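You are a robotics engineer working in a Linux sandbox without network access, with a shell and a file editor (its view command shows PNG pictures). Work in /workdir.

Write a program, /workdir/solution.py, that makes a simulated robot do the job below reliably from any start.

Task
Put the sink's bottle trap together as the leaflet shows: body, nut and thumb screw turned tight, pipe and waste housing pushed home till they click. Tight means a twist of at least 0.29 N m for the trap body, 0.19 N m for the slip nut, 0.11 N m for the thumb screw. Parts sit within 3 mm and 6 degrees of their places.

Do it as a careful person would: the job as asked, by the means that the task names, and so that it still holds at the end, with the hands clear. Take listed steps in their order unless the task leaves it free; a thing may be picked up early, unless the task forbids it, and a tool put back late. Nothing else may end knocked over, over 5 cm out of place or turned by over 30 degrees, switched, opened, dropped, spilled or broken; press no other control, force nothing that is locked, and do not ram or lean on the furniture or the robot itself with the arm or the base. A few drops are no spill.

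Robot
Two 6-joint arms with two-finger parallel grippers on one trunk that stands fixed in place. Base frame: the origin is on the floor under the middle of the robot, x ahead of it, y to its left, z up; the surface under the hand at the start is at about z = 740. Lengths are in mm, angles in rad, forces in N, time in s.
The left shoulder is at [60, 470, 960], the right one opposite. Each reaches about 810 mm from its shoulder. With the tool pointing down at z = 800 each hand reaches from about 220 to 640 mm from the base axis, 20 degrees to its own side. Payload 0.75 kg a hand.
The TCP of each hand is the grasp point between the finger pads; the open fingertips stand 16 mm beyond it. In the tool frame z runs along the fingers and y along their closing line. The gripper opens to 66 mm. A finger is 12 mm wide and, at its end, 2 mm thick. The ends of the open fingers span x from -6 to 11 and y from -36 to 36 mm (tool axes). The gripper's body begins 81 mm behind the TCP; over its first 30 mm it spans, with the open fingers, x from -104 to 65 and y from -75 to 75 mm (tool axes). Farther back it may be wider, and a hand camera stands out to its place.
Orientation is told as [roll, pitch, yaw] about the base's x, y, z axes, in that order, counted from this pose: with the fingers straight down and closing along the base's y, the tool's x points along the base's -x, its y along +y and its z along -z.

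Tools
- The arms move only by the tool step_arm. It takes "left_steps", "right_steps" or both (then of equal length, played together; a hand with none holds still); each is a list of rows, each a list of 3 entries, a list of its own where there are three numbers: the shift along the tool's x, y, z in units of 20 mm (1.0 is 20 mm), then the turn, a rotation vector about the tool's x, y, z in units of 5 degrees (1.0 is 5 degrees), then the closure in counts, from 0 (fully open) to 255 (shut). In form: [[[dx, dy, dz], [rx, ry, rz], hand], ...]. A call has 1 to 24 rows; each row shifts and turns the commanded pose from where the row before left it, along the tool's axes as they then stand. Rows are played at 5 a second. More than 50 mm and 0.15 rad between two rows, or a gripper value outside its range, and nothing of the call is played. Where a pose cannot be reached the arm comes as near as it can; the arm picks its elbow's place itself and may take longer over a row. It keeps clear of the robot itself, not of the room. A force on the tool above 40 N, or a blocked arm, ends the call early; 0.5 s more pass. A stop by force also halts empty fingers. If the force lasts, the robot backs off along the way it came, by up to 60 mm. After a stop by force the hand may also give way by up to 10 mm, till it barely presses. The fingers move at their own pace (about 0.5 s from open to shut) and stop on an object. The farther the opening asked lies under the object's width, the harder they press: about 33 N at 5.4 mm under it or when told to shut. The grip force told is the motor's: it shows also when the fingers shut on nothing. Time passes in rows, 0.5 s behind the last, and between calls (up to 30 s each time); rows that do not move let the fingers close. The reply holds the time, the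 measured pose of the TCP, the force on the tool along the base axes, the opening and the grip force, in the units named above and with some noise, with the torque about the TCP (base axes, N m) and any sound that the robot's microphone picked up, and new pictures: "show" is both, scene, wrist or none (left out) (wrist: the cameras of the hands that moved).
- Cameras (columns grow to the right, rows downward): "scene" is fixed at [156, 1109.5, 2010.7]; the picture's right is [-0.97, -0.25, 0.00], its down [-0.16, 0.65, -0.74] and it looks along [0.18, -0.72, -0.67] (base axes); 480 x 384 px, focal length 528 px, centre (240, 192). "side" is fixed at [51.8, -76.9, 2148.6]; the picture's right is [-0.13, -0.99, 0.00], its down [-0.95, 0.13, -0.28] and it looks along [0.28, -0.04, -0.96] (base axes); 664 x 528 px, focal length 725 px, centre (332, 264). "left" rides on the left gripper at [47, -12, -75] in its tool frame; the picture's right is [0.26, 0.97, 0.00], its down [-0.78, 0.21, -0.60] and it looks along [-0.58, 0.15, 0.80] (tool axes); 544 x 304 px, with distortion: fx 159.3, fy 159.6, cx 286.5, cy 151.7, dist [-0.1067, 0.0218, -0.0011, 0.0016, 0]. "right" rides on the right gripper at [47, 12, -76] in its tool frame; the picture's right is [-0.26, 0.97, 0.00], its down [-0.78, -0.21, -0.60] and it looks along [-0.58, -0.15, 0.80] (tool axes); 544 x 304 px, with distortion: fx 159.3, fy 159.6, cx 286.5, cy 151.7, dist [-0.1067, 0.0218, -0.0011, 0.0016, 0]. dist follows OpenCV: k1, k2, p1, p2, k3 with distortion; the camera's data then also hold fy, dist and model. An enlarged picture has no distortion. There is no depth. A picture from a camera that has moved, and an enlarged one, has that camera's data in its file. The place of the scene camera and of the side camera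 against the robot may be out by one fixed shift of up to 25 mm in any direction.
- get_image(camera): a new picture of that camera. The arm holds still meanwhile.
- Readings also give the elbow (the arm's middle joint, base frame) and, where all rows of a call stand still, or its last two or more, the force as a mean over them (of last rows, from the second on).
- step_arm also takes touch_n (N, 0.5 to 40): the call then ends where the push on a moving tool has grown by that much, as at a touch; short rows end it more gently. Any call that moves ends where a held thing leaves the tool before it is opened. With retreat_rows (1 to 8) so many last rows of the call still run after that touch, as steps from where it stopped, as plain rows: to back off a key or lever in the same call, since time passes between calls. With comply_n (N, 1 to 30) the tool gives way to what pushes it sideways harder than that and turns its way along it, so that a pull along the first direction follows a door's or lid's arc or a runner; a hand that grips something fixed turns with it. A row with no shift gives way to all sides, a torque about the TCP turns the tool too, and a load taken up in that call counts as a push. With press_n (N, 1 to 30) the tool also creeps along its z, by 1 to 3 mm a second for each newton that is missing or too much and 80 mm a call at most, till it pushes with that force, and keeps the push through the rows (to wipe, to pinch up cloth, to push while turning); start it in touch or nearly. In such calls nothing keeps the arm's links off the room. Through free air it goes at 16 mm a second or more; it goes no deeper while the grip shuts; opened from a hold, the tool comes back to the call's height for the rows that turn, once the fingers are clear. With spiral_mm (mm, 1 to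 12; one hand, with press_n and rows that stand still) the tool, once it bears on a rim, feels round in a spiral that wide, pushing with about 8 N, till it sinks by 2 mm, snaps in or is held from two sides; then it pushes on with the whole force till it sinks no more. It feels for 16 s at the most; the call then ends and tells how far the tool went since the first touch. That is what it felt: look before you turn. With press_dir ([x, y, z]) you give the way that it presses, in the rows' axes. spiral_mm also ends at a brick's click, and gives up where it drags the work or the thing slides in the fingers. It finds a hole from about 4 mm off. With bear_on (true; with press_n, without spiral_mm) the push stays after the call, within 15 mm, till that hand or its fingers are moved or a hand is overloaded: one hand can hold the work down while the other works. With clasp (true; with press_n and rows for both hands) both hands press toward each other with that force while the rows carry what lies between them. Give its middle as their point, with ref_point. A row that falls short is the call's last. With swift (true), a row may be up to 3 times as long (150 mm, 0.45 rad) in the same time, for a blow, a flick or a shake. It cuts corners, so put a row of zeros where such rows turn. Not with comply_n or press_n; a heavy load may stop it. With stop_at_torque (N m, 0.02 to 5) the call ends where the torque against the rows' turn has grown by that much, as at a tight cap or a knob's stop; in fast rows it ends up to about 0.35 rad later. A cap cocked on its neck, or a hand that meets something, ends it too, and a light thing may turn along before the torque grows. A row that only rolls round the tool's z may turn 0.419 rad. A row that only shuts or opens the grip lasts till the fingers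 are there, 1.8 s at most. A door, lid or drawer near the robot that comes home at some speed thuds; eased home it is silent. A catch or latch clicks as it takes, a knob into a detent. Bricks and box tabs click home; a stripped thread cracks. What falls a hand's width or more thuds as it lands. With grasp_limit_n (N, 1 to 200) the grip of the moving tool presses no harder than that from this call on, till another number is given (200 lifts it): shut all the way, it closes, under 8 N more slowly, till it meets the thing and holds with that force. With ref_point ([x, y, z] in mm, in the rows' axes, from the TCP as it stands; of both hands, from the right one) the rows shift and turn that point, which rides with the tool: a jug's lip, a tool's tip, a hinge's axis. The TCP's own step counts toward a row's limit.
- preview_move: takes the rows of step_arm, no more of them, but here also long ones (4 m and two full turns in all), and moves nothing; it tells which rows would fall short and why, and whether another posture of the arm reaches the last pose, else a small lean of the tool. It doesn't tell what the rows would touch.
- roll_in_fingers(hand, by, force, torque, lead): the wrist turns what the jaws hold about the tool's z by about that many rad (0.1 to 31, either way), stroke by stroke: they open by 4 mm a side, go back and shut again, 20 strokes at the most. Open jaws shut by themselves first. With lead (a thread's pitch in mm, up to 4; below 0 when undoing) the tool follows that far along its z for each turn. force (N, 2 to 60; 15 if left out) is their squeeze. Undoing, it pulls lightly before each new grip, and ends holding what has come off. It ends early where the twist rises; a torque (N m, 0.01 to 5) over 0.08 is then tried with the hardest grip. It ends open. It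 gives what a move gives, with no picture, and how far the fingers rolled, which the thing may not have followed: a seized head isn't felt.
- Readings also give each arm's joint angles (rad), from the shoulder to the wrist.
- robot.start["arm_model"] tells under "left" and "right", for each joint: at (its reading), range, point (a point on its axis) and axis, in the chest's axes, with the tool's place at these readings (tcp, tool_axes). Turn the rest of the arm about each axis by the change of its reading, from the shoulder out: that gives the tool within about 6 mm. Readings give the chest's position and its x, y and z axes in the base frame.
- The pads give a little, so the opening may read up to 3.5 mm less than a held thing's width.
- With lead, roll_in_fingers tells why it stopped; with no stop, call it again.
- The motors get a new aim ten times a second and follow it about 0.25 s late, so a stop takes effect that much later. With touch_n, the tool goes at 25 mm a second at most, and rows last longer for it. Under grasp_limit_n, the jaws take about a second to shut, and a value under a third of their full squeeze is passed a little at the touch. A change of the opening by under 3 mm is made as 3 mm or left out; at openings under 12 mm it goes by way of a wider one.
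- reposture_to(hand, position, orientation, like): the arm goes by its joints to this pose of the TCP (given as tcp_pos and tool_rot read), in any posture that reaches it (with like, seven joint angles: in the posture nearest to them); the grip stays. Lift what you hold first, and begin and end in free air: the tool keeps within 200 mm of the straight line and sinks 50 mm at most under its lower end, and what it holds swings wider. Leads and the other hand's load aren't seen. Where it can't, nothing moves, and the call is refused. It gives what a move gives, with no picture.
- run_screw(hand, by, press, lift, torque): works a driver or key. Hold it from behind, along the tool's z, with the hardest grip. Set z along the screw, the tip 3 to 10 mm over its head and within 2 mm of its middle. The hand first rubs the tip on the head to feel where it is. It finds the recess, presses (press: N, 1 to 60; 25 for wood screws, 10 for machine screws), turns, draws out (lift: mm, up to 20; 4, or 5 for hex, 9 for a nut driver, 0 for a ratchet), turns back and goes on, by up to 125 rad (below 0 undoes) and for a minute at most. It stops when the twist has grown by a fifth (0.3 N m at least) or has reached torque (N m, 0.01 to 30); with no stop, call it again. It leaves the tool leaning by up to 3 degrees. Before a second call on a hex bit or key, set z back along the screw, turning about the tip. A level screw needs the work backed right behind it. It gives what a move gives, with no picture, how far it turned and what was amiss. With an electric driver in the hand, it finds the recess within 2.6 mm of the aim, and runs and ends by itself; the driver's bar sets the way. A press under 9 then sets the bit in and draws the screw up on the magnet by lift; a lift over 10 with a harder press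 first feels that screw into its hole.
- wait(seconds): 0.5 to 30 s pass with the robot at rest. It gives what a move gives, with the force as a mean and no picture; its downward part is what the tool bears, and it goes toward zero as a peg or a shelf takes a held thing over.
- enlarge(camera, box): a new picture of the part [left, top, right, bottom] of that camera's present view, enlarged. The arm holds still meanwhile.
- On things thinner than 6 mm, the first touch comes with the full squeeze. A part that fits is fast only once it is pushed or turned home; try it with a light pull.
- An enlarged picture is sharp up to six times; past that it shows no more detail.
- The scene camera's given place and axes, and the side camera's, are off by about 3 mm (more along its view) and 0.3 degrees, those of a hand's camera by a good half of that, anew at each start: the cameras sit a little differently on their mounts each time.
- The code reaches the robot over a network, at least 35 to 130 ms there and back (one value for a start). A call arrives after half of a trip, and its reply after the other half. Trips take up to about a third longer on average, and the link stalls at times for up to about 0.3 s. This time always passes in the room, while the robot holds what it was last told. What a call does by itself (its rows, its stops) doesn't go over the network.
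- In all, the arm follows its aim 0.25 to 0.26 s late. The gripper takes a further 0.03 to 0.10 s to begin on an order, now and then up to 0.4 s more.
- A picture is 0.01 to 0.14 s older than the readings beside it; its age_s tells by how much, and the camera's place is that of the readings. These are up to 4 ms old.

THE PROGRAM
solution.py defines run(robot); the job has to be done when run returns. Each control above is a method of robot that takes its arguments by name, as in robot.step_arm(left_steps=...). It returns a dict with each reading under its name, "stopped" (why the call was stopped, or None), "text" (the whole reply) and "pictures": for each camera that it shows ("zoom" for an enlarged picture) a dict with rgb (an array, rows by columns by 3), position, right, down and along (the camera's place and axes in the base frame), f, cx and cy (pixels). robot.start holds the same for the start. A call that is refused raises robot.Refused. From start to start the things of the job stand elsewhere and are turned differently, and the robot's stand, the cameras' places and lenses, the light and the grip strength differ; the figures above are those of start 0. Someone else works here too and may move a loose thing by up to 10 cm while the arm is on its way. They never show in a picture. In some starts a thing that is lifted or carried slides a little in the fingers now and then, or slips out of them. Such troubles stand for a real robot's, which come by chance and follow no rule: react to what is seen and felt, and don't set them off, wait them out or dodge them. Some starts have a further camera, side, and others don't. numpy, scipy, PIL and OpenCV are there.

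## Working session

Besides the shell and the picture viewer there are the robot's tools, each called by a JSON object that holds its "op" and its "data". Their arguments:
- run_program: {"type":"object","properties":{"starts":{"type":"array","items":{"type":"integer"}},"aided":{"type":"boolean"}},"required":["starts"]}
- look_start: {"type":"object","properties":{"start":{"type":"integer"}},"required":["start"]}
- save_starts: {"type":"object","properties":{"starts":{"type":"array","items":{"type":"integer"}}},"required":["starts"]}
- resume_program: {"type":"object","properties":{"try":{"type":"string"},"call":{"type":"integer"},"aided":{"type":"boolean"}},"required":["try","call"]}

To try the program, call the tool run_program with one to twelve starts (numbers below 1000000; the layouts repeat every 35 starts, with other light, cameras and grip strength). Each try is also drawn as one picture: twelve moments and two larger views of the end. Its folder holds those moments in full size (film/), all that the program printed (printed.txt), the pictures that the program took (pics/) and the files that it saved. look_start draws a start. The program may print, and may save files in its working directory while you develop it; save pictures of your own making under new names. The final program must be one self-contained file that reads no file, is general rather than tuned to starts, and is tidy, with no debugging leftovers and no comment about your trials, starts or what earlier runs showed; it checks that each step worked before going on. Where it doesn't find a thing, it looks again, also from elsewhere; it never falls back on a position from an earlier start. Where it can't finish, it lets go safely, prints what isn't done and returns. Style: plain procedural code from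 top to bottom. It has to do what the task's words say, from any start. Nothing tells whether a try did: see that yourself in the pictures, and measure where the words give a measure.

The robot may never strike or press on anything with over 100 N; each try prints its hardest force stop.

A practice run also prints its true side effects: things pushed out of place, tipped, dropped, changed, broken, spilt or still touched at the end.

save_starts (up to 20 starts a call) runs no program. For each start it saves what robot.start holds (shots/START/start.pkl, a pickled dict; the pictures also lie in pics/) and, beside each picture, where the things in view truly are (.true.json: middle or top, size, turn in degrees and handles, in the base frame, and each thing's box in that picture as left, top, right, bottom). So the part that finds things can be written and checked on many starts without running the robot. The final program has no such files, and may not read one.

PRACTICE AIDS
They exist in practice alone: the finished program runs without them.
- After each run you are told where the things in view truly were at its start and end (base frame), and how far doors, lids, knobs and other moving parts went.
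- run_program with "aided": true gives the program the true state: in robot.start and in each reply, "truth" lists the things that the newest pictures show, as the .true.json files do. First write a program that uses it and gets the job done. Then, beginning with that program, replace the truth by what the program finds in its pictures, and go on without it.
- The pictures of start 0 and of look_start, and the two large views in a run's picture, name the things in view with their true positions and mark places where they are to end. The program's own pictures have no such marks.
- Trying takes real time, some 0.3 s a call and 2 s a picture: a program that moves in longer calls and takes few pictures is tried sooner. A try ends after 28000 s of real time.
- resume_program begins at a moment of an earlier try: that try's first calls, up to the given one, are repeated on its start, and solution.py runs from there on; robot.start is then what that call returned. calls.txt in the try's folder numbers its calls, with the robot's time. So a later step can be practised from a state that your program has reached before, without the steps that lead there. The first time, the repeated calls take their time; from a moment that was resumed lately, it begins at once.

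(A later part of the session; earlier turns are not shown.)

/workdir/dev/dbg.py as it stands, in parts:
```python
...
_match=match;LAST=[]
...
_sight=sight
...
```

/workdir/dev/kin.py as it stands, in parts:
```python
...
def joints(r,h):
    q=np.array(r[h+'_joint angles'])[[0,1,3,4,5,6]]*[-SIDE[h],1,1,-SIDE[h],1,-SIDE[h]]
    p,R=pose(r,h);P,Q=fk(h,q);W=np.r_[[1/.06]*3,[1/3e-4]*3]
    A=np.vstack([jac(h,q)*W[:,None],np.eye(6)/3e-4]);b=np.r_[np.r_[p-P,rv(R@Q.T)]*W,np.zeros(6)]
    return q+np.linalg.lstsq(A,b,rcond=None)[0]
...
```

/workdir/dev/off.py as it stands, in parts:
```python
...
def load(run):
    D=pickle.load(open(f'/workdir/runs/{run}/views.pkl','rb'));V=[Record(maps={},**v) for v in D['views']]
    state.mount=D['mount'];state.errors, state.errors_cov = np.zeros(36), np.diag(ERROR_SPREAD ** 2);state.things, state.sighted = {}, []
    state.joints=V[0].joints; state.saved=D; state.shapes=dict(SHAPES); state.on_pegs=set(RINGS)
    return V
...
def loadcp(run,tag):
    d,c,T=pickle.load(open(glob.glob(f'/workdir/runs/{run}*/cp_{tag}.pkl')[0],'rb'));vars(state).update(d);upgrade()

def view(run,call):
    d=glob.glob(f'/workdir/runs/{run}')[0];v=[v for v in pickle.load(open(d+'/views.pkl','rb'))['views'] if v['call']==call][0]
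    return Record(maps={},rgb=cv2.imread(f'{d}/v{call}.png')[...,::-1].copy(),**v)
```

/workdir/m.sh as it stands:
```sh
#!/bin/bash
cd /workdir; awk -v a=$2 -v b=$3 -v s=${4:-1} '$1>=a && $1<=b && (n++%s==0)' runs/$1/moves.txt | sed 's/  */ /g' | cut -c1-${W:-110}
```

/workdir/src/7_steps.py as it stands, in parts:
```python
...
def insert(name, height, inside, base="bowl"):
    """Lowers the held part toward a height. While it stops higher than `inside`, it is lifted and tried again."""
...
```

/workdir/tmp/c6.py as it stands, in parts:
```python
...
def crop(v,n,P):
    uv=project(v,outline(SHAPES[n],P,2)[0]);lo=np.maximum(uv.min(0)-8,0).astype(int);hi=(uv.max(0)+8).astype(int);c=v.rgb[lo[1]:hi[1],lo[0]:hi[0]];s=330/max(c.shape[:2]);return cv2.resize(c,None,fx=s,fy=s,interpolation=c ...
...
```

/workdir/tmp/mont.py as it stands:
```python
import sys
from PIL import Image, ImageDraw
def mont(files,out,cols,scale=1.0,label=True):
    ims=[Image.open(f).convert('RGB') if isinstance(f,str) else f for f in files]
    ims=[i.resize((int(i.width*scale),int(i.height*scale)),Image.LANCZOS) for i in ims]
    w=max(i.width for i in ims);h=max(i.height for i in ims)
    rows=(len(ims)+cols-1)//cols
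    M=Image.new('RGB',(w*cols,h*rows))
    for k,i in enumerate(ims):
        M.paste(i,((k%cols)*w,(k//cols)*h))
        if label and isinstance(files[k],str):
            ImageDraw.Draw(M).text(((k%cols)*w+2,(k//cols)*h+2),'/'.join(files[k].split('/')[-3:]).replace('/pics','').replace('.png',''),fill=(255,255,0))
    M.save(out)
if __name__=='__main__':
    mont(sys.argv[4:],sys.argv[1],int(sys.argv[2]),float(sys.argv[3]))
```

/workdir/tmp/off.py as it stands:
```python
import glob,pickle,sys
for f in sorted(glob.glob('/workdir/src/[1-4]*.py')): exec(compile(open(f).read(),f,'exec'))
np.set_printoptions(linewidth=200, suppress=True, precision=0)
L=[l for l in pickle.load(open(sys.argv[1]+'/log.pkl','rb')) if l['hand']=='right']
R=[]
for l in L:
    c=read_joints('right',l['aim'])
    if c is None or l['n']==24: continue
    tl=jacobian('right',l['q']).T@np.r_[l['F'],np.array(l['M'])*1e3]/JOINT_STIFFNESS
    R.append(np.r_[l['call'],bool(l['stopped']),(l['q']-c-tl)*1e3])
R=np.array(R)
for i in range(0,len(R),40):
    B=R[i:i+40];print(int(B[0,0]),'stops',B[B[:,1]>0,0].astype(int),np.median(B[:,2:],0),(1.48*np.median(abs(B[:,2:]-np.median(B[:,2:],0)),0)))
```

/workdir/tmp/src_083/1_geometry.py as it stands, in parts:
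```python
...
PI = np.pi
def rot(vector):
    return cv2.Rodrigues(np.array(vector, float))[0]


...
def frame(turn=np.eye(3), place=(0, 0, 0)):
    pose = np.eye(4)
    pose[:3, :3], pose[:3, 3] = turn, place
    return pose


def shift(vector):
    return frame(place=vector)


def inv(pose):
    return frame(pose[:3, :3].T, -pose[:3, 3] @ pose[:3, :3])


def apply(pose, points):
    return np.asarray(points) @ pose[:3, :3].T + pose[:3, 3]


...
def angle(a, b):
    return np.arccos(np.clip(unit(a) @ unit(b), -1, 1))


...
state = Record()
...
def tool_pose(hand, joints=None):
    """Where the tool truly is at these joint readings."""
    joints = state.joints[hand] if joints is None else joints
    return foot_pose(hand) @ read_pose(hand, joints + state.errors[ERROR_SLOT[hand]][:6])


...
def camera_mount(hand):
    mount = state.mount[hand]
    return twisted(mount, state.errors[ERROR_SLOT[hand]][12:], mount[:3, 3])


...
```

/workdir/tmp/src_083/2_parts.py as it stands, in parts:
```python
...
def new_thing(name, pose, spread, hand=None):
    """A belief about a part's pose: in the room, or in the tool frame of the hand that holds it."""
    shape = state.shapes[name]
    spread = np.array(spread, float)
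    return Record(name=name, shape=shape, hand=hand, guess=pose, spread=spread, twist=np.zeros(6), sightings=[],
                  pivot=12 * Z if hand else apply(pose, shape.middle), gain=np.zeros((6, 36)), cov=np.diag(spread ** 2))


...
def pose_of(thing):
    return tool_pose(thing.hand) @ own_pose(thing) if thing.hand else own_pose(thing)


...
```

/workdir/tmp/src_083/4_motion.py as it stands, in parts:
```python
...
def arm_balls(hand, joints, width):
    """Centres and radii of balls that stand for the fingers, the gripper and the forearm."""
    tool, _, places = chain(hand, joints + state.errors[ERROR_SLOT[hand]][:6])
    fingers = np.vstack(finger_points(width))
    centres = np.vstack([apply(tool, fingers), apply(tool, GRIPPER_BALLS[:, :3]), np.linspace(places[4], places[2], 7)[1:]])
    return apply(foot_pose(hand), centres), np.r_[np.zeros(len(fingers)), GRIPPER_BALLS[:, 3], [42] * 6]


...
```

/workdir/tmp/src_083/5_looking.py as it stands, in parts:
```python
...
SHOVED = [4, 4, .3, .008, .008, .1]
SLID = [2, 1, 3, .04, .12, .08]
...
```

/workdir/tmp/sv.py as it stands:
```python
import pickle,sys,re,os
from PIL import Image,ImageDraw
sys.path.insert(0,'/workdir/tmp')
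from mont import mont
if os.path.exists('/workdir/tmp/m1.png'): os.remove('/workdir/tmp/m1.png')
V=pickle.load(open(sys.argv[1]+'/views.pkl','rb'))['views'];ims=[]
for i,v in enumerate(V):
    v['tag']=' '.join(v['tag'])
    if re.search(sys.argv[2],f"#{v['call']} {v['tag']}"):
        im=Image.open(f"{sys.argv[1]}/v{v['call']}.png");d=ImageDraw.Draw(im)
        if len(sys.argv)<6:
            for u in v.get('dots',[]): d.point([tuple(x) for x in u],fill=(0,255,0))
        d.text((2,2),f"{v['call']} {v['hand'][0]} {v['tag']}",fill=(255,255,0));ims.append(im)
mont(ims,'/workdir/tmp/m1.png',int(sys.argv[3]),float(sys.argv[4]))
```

```bash
cd /workdir; ./m.sh 083_start42 1315 1336 | cut -c1-190; echo; for r in runs/083_*; do echo "${r#runs/083_}"; grep -E 'stroke True' $r/o.txt | sed -E 's/drag ([0-9.]{4})[0-9]*/d\1/' | cut -c1-170; done
```

```text
1315 r 3 r397.4 t420.8 z870.6 F -1 1 -1.5 Mz 0.11 w 65.8 0.1 q6 2.63 lag 3 5 -9 -2 11 -23 grasp_limit_n=200 
1316 r 14 r397.4 t420.7 z870.7 F -0 0 -1.5 Mz -0.06 w 65.8 0.0 q6 -2.86 lag 3 4 -9 -1 12 -8 
1318 r 1 r397.8 t420.3 z871.0 F -2 -0 -3.7 Mz 0.03 w 65.8 0.0 q6 -2.87 lag 3 9 1 -2 8 -16 
1319 r 1 r398.9 t420.4 z873.1 F 2 0 -3.5 Mz -0.02 w 65.8 0.0 q6 -2.87 lag 3 11 -1 -2 8 -16 
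1320 r 3 r398.9 t421.0 z873.5 F -0 -0 -0.9 Mz -0.02 w 54.3 5.6 q6 -2.87 lag 3 10 -2 0 10 -15 grasp_limit_n=3 
1321 r 3 r398.9 t420.8 z873.5 F 0 0 0.1 Mz 0.02 w 53.6 30.0 q6 -2.87 lag 3 10 -2 -1 9 -16 grasp_limit_n=200 
1322 r 1 r398.7 t420.9 z873.5 F -2 1 -0.1 Mz -0.03 w 53.6 30.1 q6 -2.87 lag 3 6 -5 -2 10 -16 
1323 r 16 r398.4 t420.2 z873.6 F 1 -1 0.5 Mz 0.15 w 53.6 30.4 q6 -1.78 lag 2 4 -6 -1 13 -32 stop_at_torque=0.1
1324 r 16 r398.3 t420.2 z873.4 F 0 0 -0.8 Mz 0.1 w 53.6 30.7 q6 -0.68 lag 2 3 -5 -1 13 -28 stop_at_torque=0.1 
1325 r 16 r398.4 t421.2 z873.5 F 0 -1 -0.1 Mz 0.14 w 53.6 30.2 q6 0.42 lag 4 2 -6 -2 14 -25 stop_at_torque=0.1
1326 r 16 r398.5 t422.2 z873.5 F -1 1 -0.5 Mz -0.23 w 53.4 30.4 q6 0.95 lag 6 1 -7 -2 16 -601 stop_at_torque=0
1327 r 1 r398.4 t422.2 z873.4 F -2 0 0.3 Mz 0.27 w 53.4 29.3 q6 0.95 lag 0 0 0 -1 1 -26 
1328 r 1 r398.5 t422.6 z873.2 F 3 0 -0.3 Mz 0.32 w 53.4 29.9 q6 0.98 lag 2 1 0 -4 0 -27 
1329 r 1 r398.0 t423.0 z873.1 F -2 -0 0.5 Mz 0.39 w 53.4 29.9 q6 1.01 lag 2 1 0 -2 2 -28 
1330 r 3 r399.3 t422.8 z873.2 F 2 0 1.1 Mz 0.1 w 66.0 0.0 q6 1.02 lag 2 1 0 -1 -5 -18 grasp_limit_n=200 
1331 r 1 r397.9 t424.0 z873.4 F -1 0 -4.5 Mz 0.06 w 66.0 0.1 q6 1.02 lag 2 12 11 2 0 -18 
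1332 r 1 r398.7 t423.7 z874.8 F -1 1 -5.2 Mz 0.07 w 66.0 0.0 q6 1.02 lag 1 16 8 4 2 -17 
1333 r 1 r398.7 t424.0 z879.8 F -0 1 -5.1 Mz 0.05 w 66.0 0.0 q6 1.02 lag 3 14 11 3 -1 -16 
1334 r 1 r399.7 t423.9 z884.0 F -1 1 -5.2 Mz 0.03 w 66.0 0.0 q6 1.02 lag 4 17 9 3 -1 -14 
1335 r 1 r399.6 t423.7 z887.1 F -1 0 -5.6 Mz 0.02 w 66.0 0.0 q6 1.02 lag 6 17 9 2 -2 -11 
1336 r 5 r400.3 t421.9 z938.8 F -1 0 -3.9 Mz -0.03 w 66.0 0.1 q6 1.02 lag 2 15 9 1 0 -9 

start32
#721 stroke True d0.08 -2.85:-0.07 -1.76:0.13 -0.66:0.18 -0.05:-0.51 -0.05:0.20 -0.03:0.75 w 43.9
#1070 stroke True d0.09 -2.86:-0.05 -1.78:0.19 -0.68:0.23 -0.28:-0.24 -0.28:0.41 w 52.9
#2242 stroke True d0.08 -2.84:0.03 -2.81:-0.29 -2.81:0.38 w 22.7
start33
#705 stroke True d0.09 -2.85:0.07 -1.76:0.20 -0.66:0.17 -0.02:-0.26 -0.02:0.35 0.00:0.67 w 44.2
#1059 stroke True d0.09 -2.85:-0.10 -1.76:0.18 -0.66:0.16 -0.26:-0.17 -0.25:0.51 w 53.8
#1687 stroke True d0.07 -2.85:0.06 -1.76:0.08 -0.66:0.12 0.44:0.07 1.54:0.23 2.63:0.37 2.64:0.39 w 22.1
start34
#764 stroke True d0.06 -2.85:-0.01 -1.76:0.14 -0.66:0.19 -0.09:-0.28 -0.09:0.31 -0.07:0.54 w 43.9
#1106 stroke True d0.03 -2.86:-0.08 -1.77:0.12 -0.68:0.06 -0.67:0.31 -0.64:0.29 -0.61:0.37 w 52.9
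#1778 stroke True d0.05 -2.85:-0.04 -1.76:0.08 -0.66:0.09 0.44:0.11 1.54:0.17 2.63:-0.01 2.64:0.37 w 22.3
start35
#435 stroke True d0.08 -2.85:-0.03 -1.76:0.17 -0.66:0.22 -0.11:-0.45 -0.11:0.22 -0.09:0.76 w 44.0
#765 stroke True d0.06 -2.87:0.05 -1.78:0.16 -0.68:0.33 -0.68:0.34 -0.65:0.33 -0.63:0.33 -0.60:0.42 w 53.6
#1402 stroke True d0.07 -2.84:-0.05 -1.74:0.09 -0.65:0.17 0.45:0.10 1.55:0.17 2.61:-0.25 2.62:0.33 w 22.2
start36
#626 stroke True d0.07 -2.84:-0.05 -1.75:0.11 -0.65:0.12 -0.14:-0.49 -0.14:0.11 -0.13:0.80 w 44.9
#975 stroke True d0.06 -2.86:0.08 -1.78:0.24 -0.68:0.23 -0.32:-0.40 -0.31:0.38 w 54.0
#1621 stroke True d0.07 -2.83:0.05 -1.74:0.17 -0.64:0.09 0.46:0.11 1.55:0.17 2.66:0.29 2.68:0.36 w 22.1
start37
#724 stroke True d0.08 -2.85:0.02 -1.75:0.16 -0.65:0.18 0.09:-0.56 0.09:0.00 0.10:0.58 w 44.8
#1093 stroke True d0.11 -2.87:0.05 -1.78:0.14 -0.69:0.31 -0.69:0.25 -0.67:0.33 -0.64:0.39 -0.61:0.40 -0.58:0.41 -0.55:0.45 w 53.3
#1677 stroke True d0.10 -2.84:-0.02 -1.76:0.15 -0.65:0.20 0.45:0.17 1.55:0.21 2.35:-0.20 2.36:0.44 w 22.2
start38
#684 stroke True d0.09 -2.84:-0.01 -1.75:0.13 -0.65:0.16 -0.26:-0.55 -0.26:0.27 -0.25:0.61 w 45.4
#1058 stroke True d0.07 -2.87:-0.11 -1.78:0.13 -0.69:0.40 -0.69:0.35 -0.66:0.42 w 54.0
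#1715 stroke True d0.09 -2.87:-0.08 -1.78:0.14 -0.68:0.14 0.42:0.12 1.52:0.18 2.61:0.46 2.62:0.16 2.63:0.42 w 22.3
start39
#469 stroke True d0.08 -2.85:-0.07 -1.76:0.14 -0.66:0.20 -0.01:-0.34 -0.00:0.40 0.02:0.70 w 44.8
#830 stroke True d0.07 -2.85:-0.04 -1.76:0.18 -0.67:0.34 -0.65:0.36 -0.62:0.37 -0.59:0.44 w 52.8
#1523 stroke True d0.08 -2.84:-0.09 -1.75:0.12 -0.65:0.12 0.45:0.11 1.55:0.19 2.45:-0.21 2.45:0.35 w 22.0
start40
#737 stroke True d0.09 -2.85:-0.10 -1.76:0.15 -0.66:0.21 0.20:-0.56 0.20:0.26 0.22:0.64 w 45.0
#1117 stroke True d0.07 -2.87:-0.10 -1.77:0.15 -0.68:0.35 -0.68:0.35 -0.65:0.35 -0.62:0.40 w 53.6
#1820 stroke True d0.07 -2.84:-0.09 -1.74:0.12 -0.65:0.13 0.45:0.14 1.55:0.14 2.43:-0.21 2.44:0.26 2.47:0.43 w 22.3
start41
#731 stroke True d0.10 -2.85:0.01 -1.76:0.14 -0.66:0.18 0.42:-0.01 0.43:0.68 w 44.0
#1121 stroke True d0.09 -2.85:-0.07 -1.77:0.11 -0.67:0.36 -0.66:0.38 -0.63:0.37 -0.61:0.37 -0.58:0.43 w 53.3
#1729 stroke True d0.11 -2.84:-0.10 -1.75:0.11 -0.65:0.10 0.45:0.14 1.54:0.25 2.64:0.44 2.66:0.43 w 22.3
start42
#972 stroke True d0.08 -2.84:0.04 -1.76:0.17 -0.66:0.13 0.13:-0.53 0.13:0.24 0.14:0.65 w 44.6
#1329 stroke True d0.06 -2.87:-0.03 -1.78:0.15 -0.68:0.10 0.42:0.14 0.95:-0.23 0.95:0.27 0.98:0.32 1.01:0.39 w 53.4
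#1948 stroke True d0.06 -2.87:0.00 -1.77:0.07 -0.66:0.14 0.44:0.08 1.53:0.13 2.47:-0.33 2.48:0.25 2.51:0.32 w 22.5
start43
#883 stroke True d0.11 -2.85:-0.09 -1.77:0.21 -0.67:0.25 0.09:-0.75 0.09:-0.05 0.09:0.60 w 43.9
#1220 stroke True d0.09 -2.87:0.02 -1.79:0.18 -0.69:0.38 -0.69:0.05 -0.66:0.30 -0.64:0.31 -0.60:0.36 -0.58:0.41 w 53.0
#2097 stroke True d0.09 -2.86:0.03 -1.78:0.14 -0.68:0.10 0.43:0.12 1.52:0.19 2.62:0.33 2.63:0.18 2.65:0.39 w 22.1
```

```bash
cd /workdir; python tmp/sv.py runs/083_start42 '^#(1269|1303|1317) ' 3 0.8; grep -h STEADY runs/083_*/o.txt | grep -v "h 13.5\|h 149" | cut -d' ' -f3-8 | tr '\n' ';'
```

```text
h 72 lift 0 w 54.0;h 72 lift 0 w 54.6;h 72 lift 0 w 54.3;h 72 lift 0 w 54.1;h 72 lift 0 w 54.5;h 66 lift 0 w 53.6;h 72 lift 0 w 53.6;h 72 lift 0 w 54.3;h 72 lift 0 w 54.2;h 72 lift 0 w 53.6;h 72 lift 0 w 54.5;h 72 lift 0 w 54.1;
```

View /workdir/tmp/m1.png

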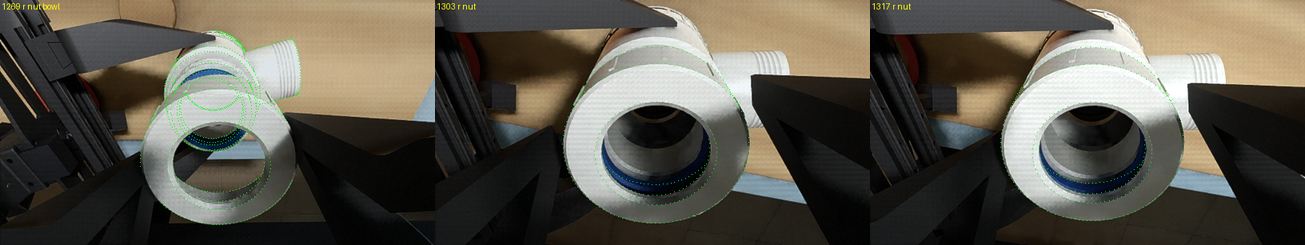

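```bash
cd /workdir; cat > tmp/t84.py <<'EOF'
exec(open('/workdir/dev/off.py').read())
import re
for d in sorted(glob.glob('/workdir/runs/083_*')):
    run=os.path.basename(d);loadcp(run,'nut');L=pickle.load(open(d+'/log.pkl','rb'))
    o=open(d+'/o.txt').read();c=[int(x) for x in re.findall(r'#(\d+) stroke True',o)][1]
    ql=[l['q'] for l in L if l['hand']=='left' and l['call']<c][-1];qr=[l['q'] for l in L if l['hand']=='right' and l['call']<=c][-1]
    B,R=arm_balls('left',ql,54);best=[]
    for q6 in np.arange(-2.85,2.86,.1):
        b,r=arm_balls('right',np.r_[qr[:5],q6],54);G=norm(b[:,None]-B,axis=2)-r[:,None]-R;i,j=np.unravel_index(G.argmin(),G.shape)
        best.append((G.min().round(1),q6.round(2),apply(inv(tool_pose('right',np.r_[qr[:5],q6])),b[i]).round(),apply(inv(tool_pose('left',ql)),B[j]).round()))
    T=tool_pose('left',ql);print(run[4:],*min(best,key=lambda x:x[0]),'helper tilt',np.degrees(angle(T[:3,2],-Z)).round(),'x up',T[2,0].round(2),'z',T[2,3].round(),'worker z',tool_pose('right',qr)[2,3].round())
EOF
timeout 300 python tmp/t84.py; ./m.sh 083_start42 1296 1314 | cut -c1-150
```

```text
start32 7.2 -1.25 [ -84.   -0. -104.] [ -84.    0. -104.] helper tilt 84.0 x up -0.99 z 824.0 worker z 870.0
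start33 4.9 -1.15 [ -84.    0. -104.] [ -84.    0. -104.] helper tilt 84.0 x up -0.99 z 824.0 worker z 867.0
start34 4.4 -0.95 [ -84.    0. -104.] [ -84.    0. -104.] helper tilt 84.0 x up -0.99 z 825.0 worker z 870.0
start35 9.7 -0.95 [ -84.    0. -104.] [ -84.    0. -104.] helper tilt 84.0 x up -1.0 z 825.0 worker z 871.0
start36 0.6 -1.15 [ -84.    0. -104.] [ -84.    0. -104.] helper tilt 84.0 x up -0.99 z 825.0 worker z 867.0
start37 12.8 -0.95 [ -84.    0. -104.] [ -84.   -0. -104.] helper tilt 84.0 x up -1.0 z 820.0 worker z 871.0
start38 3.9 -0.85 [ -84.   -0. -104.] [ -84.    0. -104.] helper tilt 85.0 x up -1.0 z 825.0 worker z 871.0
start39 8.1 -0.65 [ -84.    0. -104.] [ -84.    0. -104.] helper tilt 85.0 x up -1.0 z 825.0 worker z 872.0
start40 6.3 -0.95 [ -84.    0. -104.] [ -84.    0. -104.] helper tilt 84.0 x up -0.99 z 825.0 worker z 870.0
start41 6.2 -1.35 [ -84.    0. -104.] [ -84.   -0. -104.] helper tilt 84.0 x up -0.99 z 824.0 worker z 871.0
start42 7.3 -1.05 [ -84.   -0. -104.] [ -84.    0. -104.] helper tilt 84.0 x up -0.99 z 825.0 worker z 873.0
start43 3.1 -1.25 [ -84.   -0. -104.] [ -84.    0. -104.] helper tilt 85.0 x up -1.0 z 826.0 worker z 869.0
1296 r 1 r400.4 t422.0 z877.8 F -3 0 13.4 Mz 0.04 w 53.4 29.4 q6 -2.64 lag 4 -20 -15 -1 16 -27 
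1297 r 1 r400.4 t421.9 z877.8 F -7 -1 7.1 Mz 0.13 w 53.4 29.5 q6 -2.64 lag 4 -15 -11 -1 16 -27 
1298 r 24 r401.9 t420.1 z876.2 F -1 -1 9.9 Mz 0.1 w 53.1 29.2 q6 0.72 lag 3 -13 -13 -5 12 -26 stop_at_torque=0
1299 r 15 r401.7 t420.2 z875.0 F -4 0 9.6 Mz 0.07 w 53.1 28.7 q6 2.82 lag 3 -14 -10 -4 10 -28 stop_at_torque=0
1300 r 1 r401.8 t420.1 z875.2 F -6 1 1.6 Mz 0.01 w 53.1 29.2 q6 2.83 lag 2 0 1 -1 11 -24 
1301 r 3 r402.9 t420.3 z875.4 F -8 -1 -1.2 Mz -0.01 w 66.0 0.1 q6 2.83 lag 2 0 -1 0 8 -24 grasp_limit_n=200 
1302 r 15 r404.9 t419.3 z875.6 F -2 1 0.3 Mz -0.06 w 66.0 0.1 q6 -2.86 lag 2 0 -1 -3 -1 -10 
1304 r 1 r405.0 t419.5 z875.6 F 2 0 -0.4 Mz 0.02 w 66.0 0.1 q6 -2.87 lag 1 6 -11 -2 3 -18 
1305 r 1 r403.8 t419.6 z874.2 F 7 2 0.1 Mz 0.0 w 66.0 0.1 q6 -2.87 lag 1 11 -15 -2 3 -18 
1306 r 1 r401.1 t419.5 z871.8 F 9 -1 -1.8 Mz -0.02 w 66.0 0.1 q6 -2.87 lag 1 17 -14 -2 2 -18 
1307 r 3 r400.7 t420.5 z871.9 F 7 -1 -0.7 Mz -0.05 w 54.7 2.4 q6 -2.87 lag 2 15 -12 0 1 -18 grasp_limit_n=3 
1308 r 3 r400.6 t420.5 z872.0 F 5 1 0.6 Mz -0.06 w 53.8 30.0 q6 -2.87 lag 2 15 -11 0 1 -18 grasp_limit_n=200 
1309 r 1 r400.3 t420.7 z872.0 F 5 0 -0.5 Mz -0.01 w 53.8 30.2 q6 -2.87 lag 2 11 -14 0 3 -19 
1310 r 16 r399.5 t422.4 z871.6 F 5 2 0.3 Mz 0.11 w 53.8 30.1 q6 -1.78 lag 6 9 -10 -2 1 -25 stop_at_torque=0.1 
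1311 r 16 r398.6 t422.2 z871.2 F 3 0 0.7 Mz 0.11 w 53.8 30.1 q6 -0.68 lag 5 7 -9 -1 4 -25 stop_at_torque=0.1 
1312 r 16 r397.8 t421.7 z871.0 F 1 0 -0.2 Mz 0.12 w 53.8 29.7 q6 0.42 lag 5 6 -9 -2 8 -27 stop_at_torque=0.1 
1313 r 16 r397.4 t420.6 z870.5 F -0 -0 -0.3 Mz 0.12 w 53.8 30.2 q6 1.53 lag 3 6 -8 -3 10 -23 stop_at_torque=0.
1314 r 16 r397.2 t420.8 z870.4 F -2 -1 -0.7 Mz 0.17 w 53.8 30.2 q6 2.63 lag 4 5 -9 -2 12 -25 stop_at_torque=0.
```

```bash
cd /workdir; grep -H "SEAT washer" runs/083_*/o.txt | cut -c10-90; grep -B2 "SEAT nut" runs/083_start41/o.txt | cut -c1-80;  grep "r sight ok.*nut at" runs/083_start41/o.txt | tail -7 | cut -c1-100; python - <<'EOF'
from PIL import Image
import re,sys
sys.path.insert(0,'/workdir/tmp')
from mont import mont
ims=[]
for r in ('42','41'):
    o=open(f'/workdir/runs/083_start{r}/o.txt').read()
    c=re.findall(r'#(\d+) r sight ok.*nut at',o);w=re.findall(r'#(\d+) r sight ok.*washer at',o)
    st=int(re.findall(r'#(\d+) STEADY',o)[1]);after=[x for x in c if int(x)>st]
    for k in (w[-1],after[1],c[-2],c[-1]): ims.append(Image.open(f'/workdir/runs/083_start{r}/v{k}.png'));print(k)
mont(ims,'/workdir/tmp/m1.png',4,0.85)
EOF
```

```text
start32/o.txt:#878 SEAT washer seat [  0.1  -0.1 108.4] tilt 0.3 bowl [ 378.7 -15
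start33/o.txt:#867 SEAT washer seat [  0.1  -0.1 108.3] tilt 0.1 bowl [ 415.2 -17
start34/o.txt:#924 SEAT washer seat [  0.5  -0.1 108.3] tilt 0.2 bowl [ 352.8 -15
start35/o.txt:#590 SEAT washer seat [  0.5  -0.4 108.4] tilt 0.3 bowl [ 341.1 -13
start36/o.txt:#791 SEAT washer seat [ -0.3   0.1 108.5] tilt 0.2 bowl [ 403.4 -17
start37/o.txt:#888 SEAT washer seat [  0.2   0.3 108.3] tilt 0.3 bowl [ 357.1 -13
start38/o.txt:#845 SEAT washer seat [  0.8  -0.  109.7] tilt 3.8 bowl [344.3 -96.
start38/o.txt:#875 SEAT washer seat [ -1.    0.4 108.1] tilt 0.4 bowl [339.7 -99.
start39/o.txt:#643 SEAT washer seat [ -0.4   0.1 108.4] tilt 0.1 bowl [ 341.1 -11
start40/o.txt:#921 SEAT washer seat [ -0.2   0.4 108.5] tilt 0.3 bowl [ 345.5 -11
start41/o.txt:#885 SEAT washer seat [  0.6   0.4 109.6] tilt 3.5 bowl [ 406.3 -18
start41/o.txt:#920 SEAT washer seat [ -0.6   0.1 108.3] tilt 0.5 bowl [ 402.8 -18
start42/o.txt:#1154 SEAT washer seat [  0.    0.2 108.6] tilt 0.2 bowl [ 347.3 -1
start43/o.txt:#1042 SEAT washer seat [ -0.6   0.1 108.5] tilt 0.0 bowl [ 384.9 -1
#1147 r sight ok s0.78 h0.64 x6 bowl at [ 400.4 -188.   752.8] tilt 0.1
#1147 r sight ok s0.84 h0.88 x0 s0.84 h0.88 x0 nut at [ 400.7 -187.7  851.2] til
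#1147 SEAT nut seat [-0.2  0.4 98.4] tilt 0.3 bowl [ 400.4 -188.   752.8]
#1048 r sight ok s0.81 h0.85 x0 s0.81 h0.85 x0 nut at [ 402.8 -187.5  901.2] tilt 0.5 in hand [-0.5 
#1067 r sight ok s0.80 h0.85 x0 s0.80 h0.85 x0 nut at [ 404.2 -183.8  900.4] tilt 2.4 in hand [-0.5 
#1082 r sight ok s0.80 h0.88 x0 s0.80 h0.88 x0 nut at [ 403.6 -186.3  857.6] tilt 0.2
#1095 r sight ok s0.81 h0.88 x1 s0.81 h0.88 x0 nut at [ 401.6 -187.7  855.1] tilt 0.1
#1109 r sight ok s0.81 h0.89 x1 s0.81 h0.89 x0 nut at [ 400.6 -188.3  853. ] tilt 0.3
#1145 r sight ok s0.80 h0.94 x0 s0.80 h0.94 x0 nut at [ 400.6 -187.6  851.3] tilt 0.3
#1147 r sight ok s0.84 h0.88 x0 s0.84 h0.88 x0 nut at [ 400.7 -187.7  851.2] tilt 0.3
1154
1286
1352
1354
920
1067
1145
1147
```

View /workdir/tmp/m1.png

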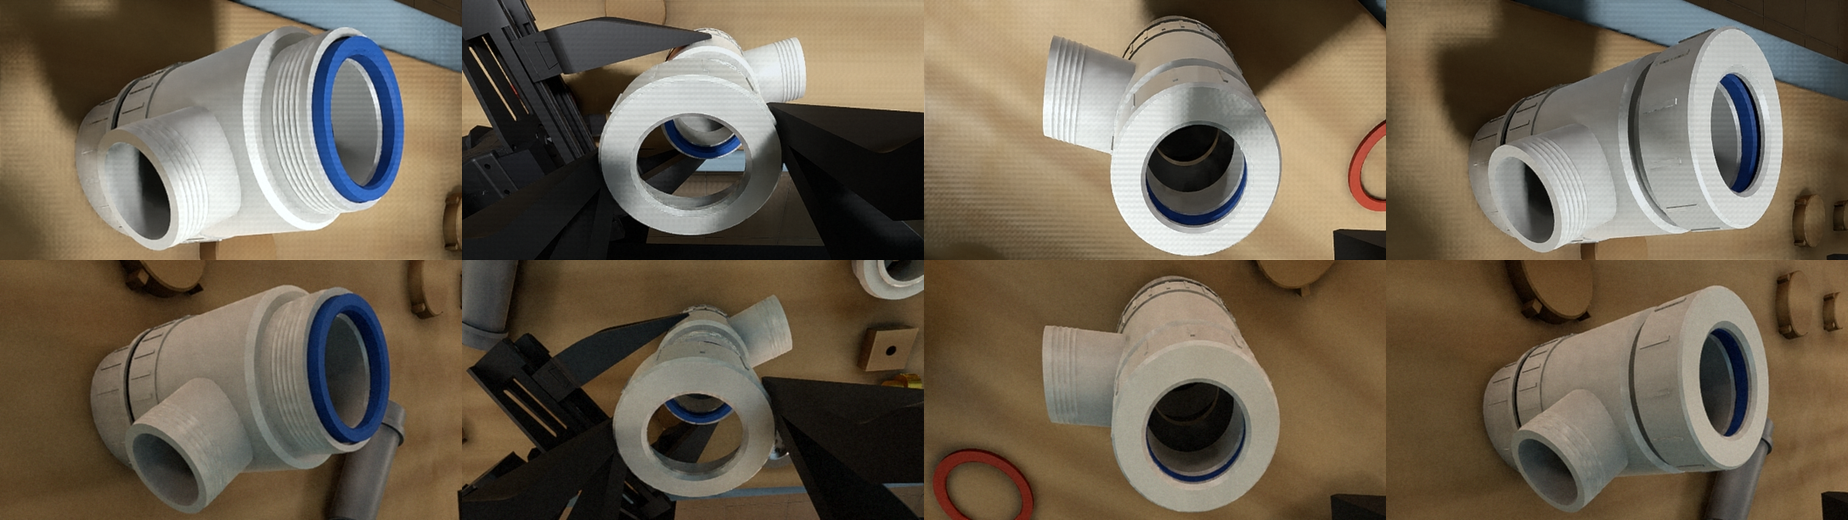

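```bash
cd /workdir; python - <<'EOF'
from PIL import Image
import sys
sys.path.insert(0,'/workdir/tmp')
from mont import mont
ims=[]
for r,k,c in (('42',1303,(275,195)),('42',1317,(275,188)),('42',1352,(322,205)),('42',1354,(355,150)),('41',1082,(275,195)),('41',1095,(275,190)),('41',1145,(318,195)),('41',1147,(350,135))):
    ims.append(Image.open(f'/workdir/runs/083_start{r}/v{k}.png').crop((c[0]-95,c[1]-95,c[0]+95,c[1]+95)).resize((400,400),Image.BICUBIC))
mont(ims,'/workdir/tmp/m1.png',4,1)
EOF
```

```text
(no output)
```

View /workdir/tmp/m1.png

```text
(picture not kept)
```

```bash
cd /workdir; cat > tmp/t85.py <<'EOF'
exec(open('/workdir/dev/off.py').read())
import re
def say(*a): pass
for d in sorted(glob.glob('/workdir/runs/083_*')):
    run=os.path.basename(d);loadcp(run,'washer')
    o=open(d+'/o.txt').read();o=o[o.index('checkpoint washer'):o.index('checkpoint nut')]
    out=[]
    for c,h in re.findall(r'#(\d+) r sight ok.*nut at.*in hand \[([^\]]*)\].*\n#\1 r sight ok.*bowl at',o):
        v=view(run,int(c));state.joints=dict(v.joints);state.width=dict(v.widths)
        state.things['nut']=new_thing('nut',frame(rot(Y*PI),np.array(h.split(),float)),SLID,'right')
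        _sight(v,'nut',SLID);_sight(v,'bowl',SHOVED)
        B=pose_of(state.things['bowl']);P=B@shift(108.4*Z)
        w=new_thing('washer',P,[1,1,1,.06,.06,.1]);s=_match(v,w,[state.things['nut']])
        R=inv(B)@tool_pose('right',v.joints['right'])@camera_mount('right')@s.pose
        out.append(f'#{c} s{s.support:.2f} h{s.share:.2f} {R[:3,3].round(1)} t{np.degrees(angle(R[:3,2],Z)):.1f}')
    print(run[9:],' | '.join(out))
EOF
timeout 400 python tmp/t85.py; python - <<'EOF'
from PIL import Image
import sys
sys.path.insert(0,'/workdir/tmp')
from mont import mont
ims=[]
for r,k,c in (('42',1248,(272,140)),('42',1269,(272,140)),('42',1286,(272,140)),('41',1048,(272,140))):
    ims.append(Image.open(f'/workdir/runs/083_start{r}/v{k}.png').crop((c[0]-80,c[1]-80,c[0]+80,c[1]+80)).resize((400,400),Image.BICUBIC))
mont(ims,'/workdir/tmp/m1.png',4,1)
EOF
./m.sh 083_start42 1262 1297 | cut -c1-110
```

```text
32 #990 s0.75 h0.38 [ -0.1   0.1 110.1] t1.1 | #1013 s0.74 h0.38 [ -0.5   1.1 108.6] t2.1
33 #959 s0.84 h0.36 [ -0.2  -0.4 107.5] t0.6 | #980 s0.82 h0.35 [ -0.2  -0.8 107.1] t1.4 | #998 s0.81 h0.27 [  0.4   0.5 107.5] t0.9
34 #1019 s0.83 h0.36 [  0.3  -1.  106.4] t0.6 | #1040 s0.83 h0.39 [ -0.3   0.4 109. ] t2.4 | #1056 s0.83 h0.28 [  0.   -0.1 107.4] t0.9
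35 #683 s0.85 h0.32 [  0.3  -0.4 107.8] t1.1 | #704 s0.83 h0.27 [  0.8  -1.3 107.7] t0.5
36 #895 s0.85 h0.38 [ -0.5  -0.1 108.2] t0.5 | #916 s0.83 h0.39 [ -0.   -0.5 108.7] t1.4
37 #991 s0.85 h0.30 [  0.4  -0.3 107.3] t1.5 | #1012 s0.84 h0.32 [  0.7  -0.4 107.2] t1.6 | #1030 s0.84 h0.27 [  1.2  -0.3 107.8] t1.0
38 #971 s0.84 h0.26 [ -0.1  -0.1 107.3] t1.3 | #994 s0.80 h0.27 [  0.4  -0.5 108.1] t0.7 | #1012 s0.84 h0.32 [ -0.2  -0.  107.3] t2.9
39 #735 s0.85 h0.30 [ -0.4  -0.4 107.3] t1.4 | #756 s0.83 h0.25 [ -0.2   0.3 107.7] t0.9 | #775 s0.82 h0.27 [  0.3   0.7 107.5] t1.2
40 #1017 s0.85 h0.34 [ -0.5  -0.2 107.7] t2.8 | #1038 s0.84 h0.31 [ -0.3  -0.6 107. ] t1.6 | #1058 s0.84 h0.26 [  0.3  -0.3 107.3] t0.8
41 #1027 s0.85 h0.38 [ -0.4  -0.1 108.1] t1.0 | #1048 s0.81 h0.36 [ -0.6  -0.2 108.9] t2.1 | #1067 s0.83 h0.29 [  0.   -0.3 107.3] t1.3
42 #1248 s0.82 h0.37 [ -0.4  -0.3 107.6] t1.7 | #1269 s0.81 h0.38 [  0.1  -0.6 107.2] t2.1 | #1286 s0.80 h0.30 [  0.3   0.2 107.7] t0.3
43 #1139 s0.84 h0.37 [ -0.9  -0.2 107.4] t0.8 | #1160 s0.81 h0.38 [ -1.1  -0.2 107.4] t2.2
1262 l 1 r697.1 t-635.0 z826.2 F -10 -0 5.4 Mz -0.01 w 65.8 0.1 q6 -0.17 lag 5 7 20 4 2 6 
1263 l 1 r706.3 t-634.7 z825.4 F -12 -1 5.3 Mz 0.03 w 65.8 0.1 q6 -0.19 lag 7 11 13 5 6 3 
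1264 l 1 r713.1 t-637.3 z824.3 F -12 -1 4.9 Mz -0.01 w 65.8 0.0 q6 -0.19 lag 5 10 18 4 3 6 
1265 l 1 r714.7 t-637.3 z825.8 F -12 -1 4.9 Mz -0.01 w 65.8 0.0 q6 -0.19 lag 4 10 16 3 5 4 
1266 l 3 r714.9 t-637.6 z825.2 F -7 -0 4.0 Mz 0.02 w 55.2 4.2 q6 -0.20 lag 3 12 14 2 7 1 grasp_limit_n=3 
1267 l 3 r714.8 t-638.3 z825.2 F -9 -0 4.8 Mz 0.03 w 54.7 11.7 q6 -0.20 lag 4 13 14 9 4 -3 grasp_limit_n=12 
1268 l 3 r714.9 t-638.0 z825.2 F -7 -1 2.9 Mz -0.1 w 54.5 31.7 q6 -0.20 lag 4 13 14 5 4 -2 grasp_limit_n=200 
1270 r 5 r402.9 t422.2 z919.8 F 1 -1 3.1 Mz 0.08 w 53.4 29.2 q6 -2.64 lag 2 -5 -20 -3 13 -25 
1271 r 1 r400.1 t422.0 z912.2 F 2 -1 3.2 Mz 0.09 w 53.4 29.2 q6 -2.64 lag -1 -6 -20 -2 15 -27 
1272 r 1 r399.7 t422.3 z904.3 F 1 0 3.2 Mz 0.1 w 53.4 29.6 q6 -2.63 lag -2 -8 -17 -1 13 -27 
1273 r 1 r399.2 t422.1 z896.1 F 2 -1 2.7 Mz 0.08 w 53.4 29.0 q6 -2.63 lag -4 -10 -14 -1 12 -29 
1274 r 1 r399.3 t423.0 z895.3 F 1 -0 2.9 Mz 0.09 w 53.4 29.3 q6 -2.63 lag -5 -9 -13 -1 10 -28 
1275 r 1 r399.8 t424.4 z888.6 F 1 -0 3.0 Mz 0.04 w 53.4 29.6 q6 -2.63 lag -3 -11 -15 -1 14 -26 
1276 r 1 r400.8 t424.6 z881.2 F 3 0 4.2 Mz -0.01 w 53.4 28.9 q6 -2.63 lag -1 -8 -18 -1 14 -25 
1277 r 1 r400.7 t424.1 z880.4 F 4 -0 12.3 Mz -0.06 w 53.4 29.8 q6 -2.63 lag 0 -13 -24 -3 23 -25 
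1278 r 1 r400.9 t423.4 z880.3 F -3 -2 4.6 Mz -0.01 w 53.4 29.5 q6 -2.63 lag 0 1 -12 -1 22 -25 
1279 r 1 r402.2 t422.4 z880.5 F 1 -0 4.0 Mz 0.01 w 53.4 29.5 q6 -2.62 lag -1 4 -10 -4 17 -21 
1280 r 1 r403.3 t422.8 z883.0 F -1 -0 -4.4 Mz 0.03 w 53.4 28.9 q6 -2.62 lag 0 17 1 -3 10 -20 
1281 r 1 r403.2 t423.1 z888.8 F -1 -1 -5.3 Mz 0.06 w 53.4 29.5 q6 -2.62 lag 0 16 1 -3 9 -18 
1282 r 1 r402.6 t423.3 z893.1 F -1 1 -5.1 Mz 0.02 w 53.4 29.5 q6 -2.62 lag 2 17 1 -2 7 -17 
1283 r 1 r403.1 t423.2 z894.3 F -0 0 -5.2 Mz -0.04 w 53.4 29.1 q6 -2.62 lag 3 21 -4 -2 9 -17 
1284 r 3 r402.7 t423.7 z923.7 F -0 0 -4.2 Mz -0.02 w 53.4 29.3 q6 -2.62 lag 3 20 3 -3 3 -14 
1285 r 2 r408.3 t423.5 z921.9 F 2 0 2.4 Mz -0.04 w 53.4 28.8 q6 -2.63 lag 3 1 -16 -2 9 -17 
1287 r 3 r399.8 t424.1 z919.4 F -1 -0 1.7 Mz -0.07 w 53.4 29.2 q6 -2.63 lag 8 -5 -9 -4 -3 -15 
1288 r 3 r397.8 t422.7 z916.2 F -2 1 1.0 Mz -0.09 w 53.4 29.4 q6 -2.63 lag 9 -7 -5 -4 0 -18 
1289 r 5 r403.2 t421.6 z917.6 F 1 0 3.6 Mz -0.06 w 53.4 29.5 q6 -2.64 lag 8 -6 -15 -4 5 -20 
1290 r 1 r400.4 t421.6 z908.9 F 1 1 2.8 Mz -0.08 w 53.4 28.3 q6 -2.64 lag 7 -6 -14 -4 5 -21 
1291 r 1 r400.7 t421.7 z901.5 F 1 0 2.8 Mz -0.03 w 53.4 29.5 q6 -2.64 lag 6 -7 -14 -3 5 -23 
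1292 r 1 r401.9 t421.7 z893.2 F 2 0 3.5 Mz -0.07 w 53.4 29.2 q6 -2.64 lag 6 -3 -19 -3 6 -24 
1293 r 1 r400.2 t421.6 z884.9 F 2 -0 3.2 Mz 0.02 w 53.4 28.9 q6 -2.64 lag 5 -5 -16 -2 4 -25 
1294 r 1 r399.6 t421.7 z879.9 F 1 1 4.1 Mz 0.09 w 53.4 29.1 q6 -2.64 lag 5 -8 -13 -2 6 -26 
1295 r 1 r400.0 t422.1 z877.8 F 0 0 6.6 Mz 0.06 w 53.4 29.1 q6 -2.64 lag 4 -13 -13 -1 9 -27 
1296 r 1 r400.4 t422.0 z877.8 F -3 0 13.4 Mz 0.04 w 53.4 29.4 q6 -2.64 lag 4 -20 -15 -1 16 -27 
1297 r 1 r400.4 t421.9 z877.8 F -7 -1 7.1 Mz 0.13 w 53.4 29.5 q6 -2.64 lag 4 -15 -11 -1 16 -27 
```

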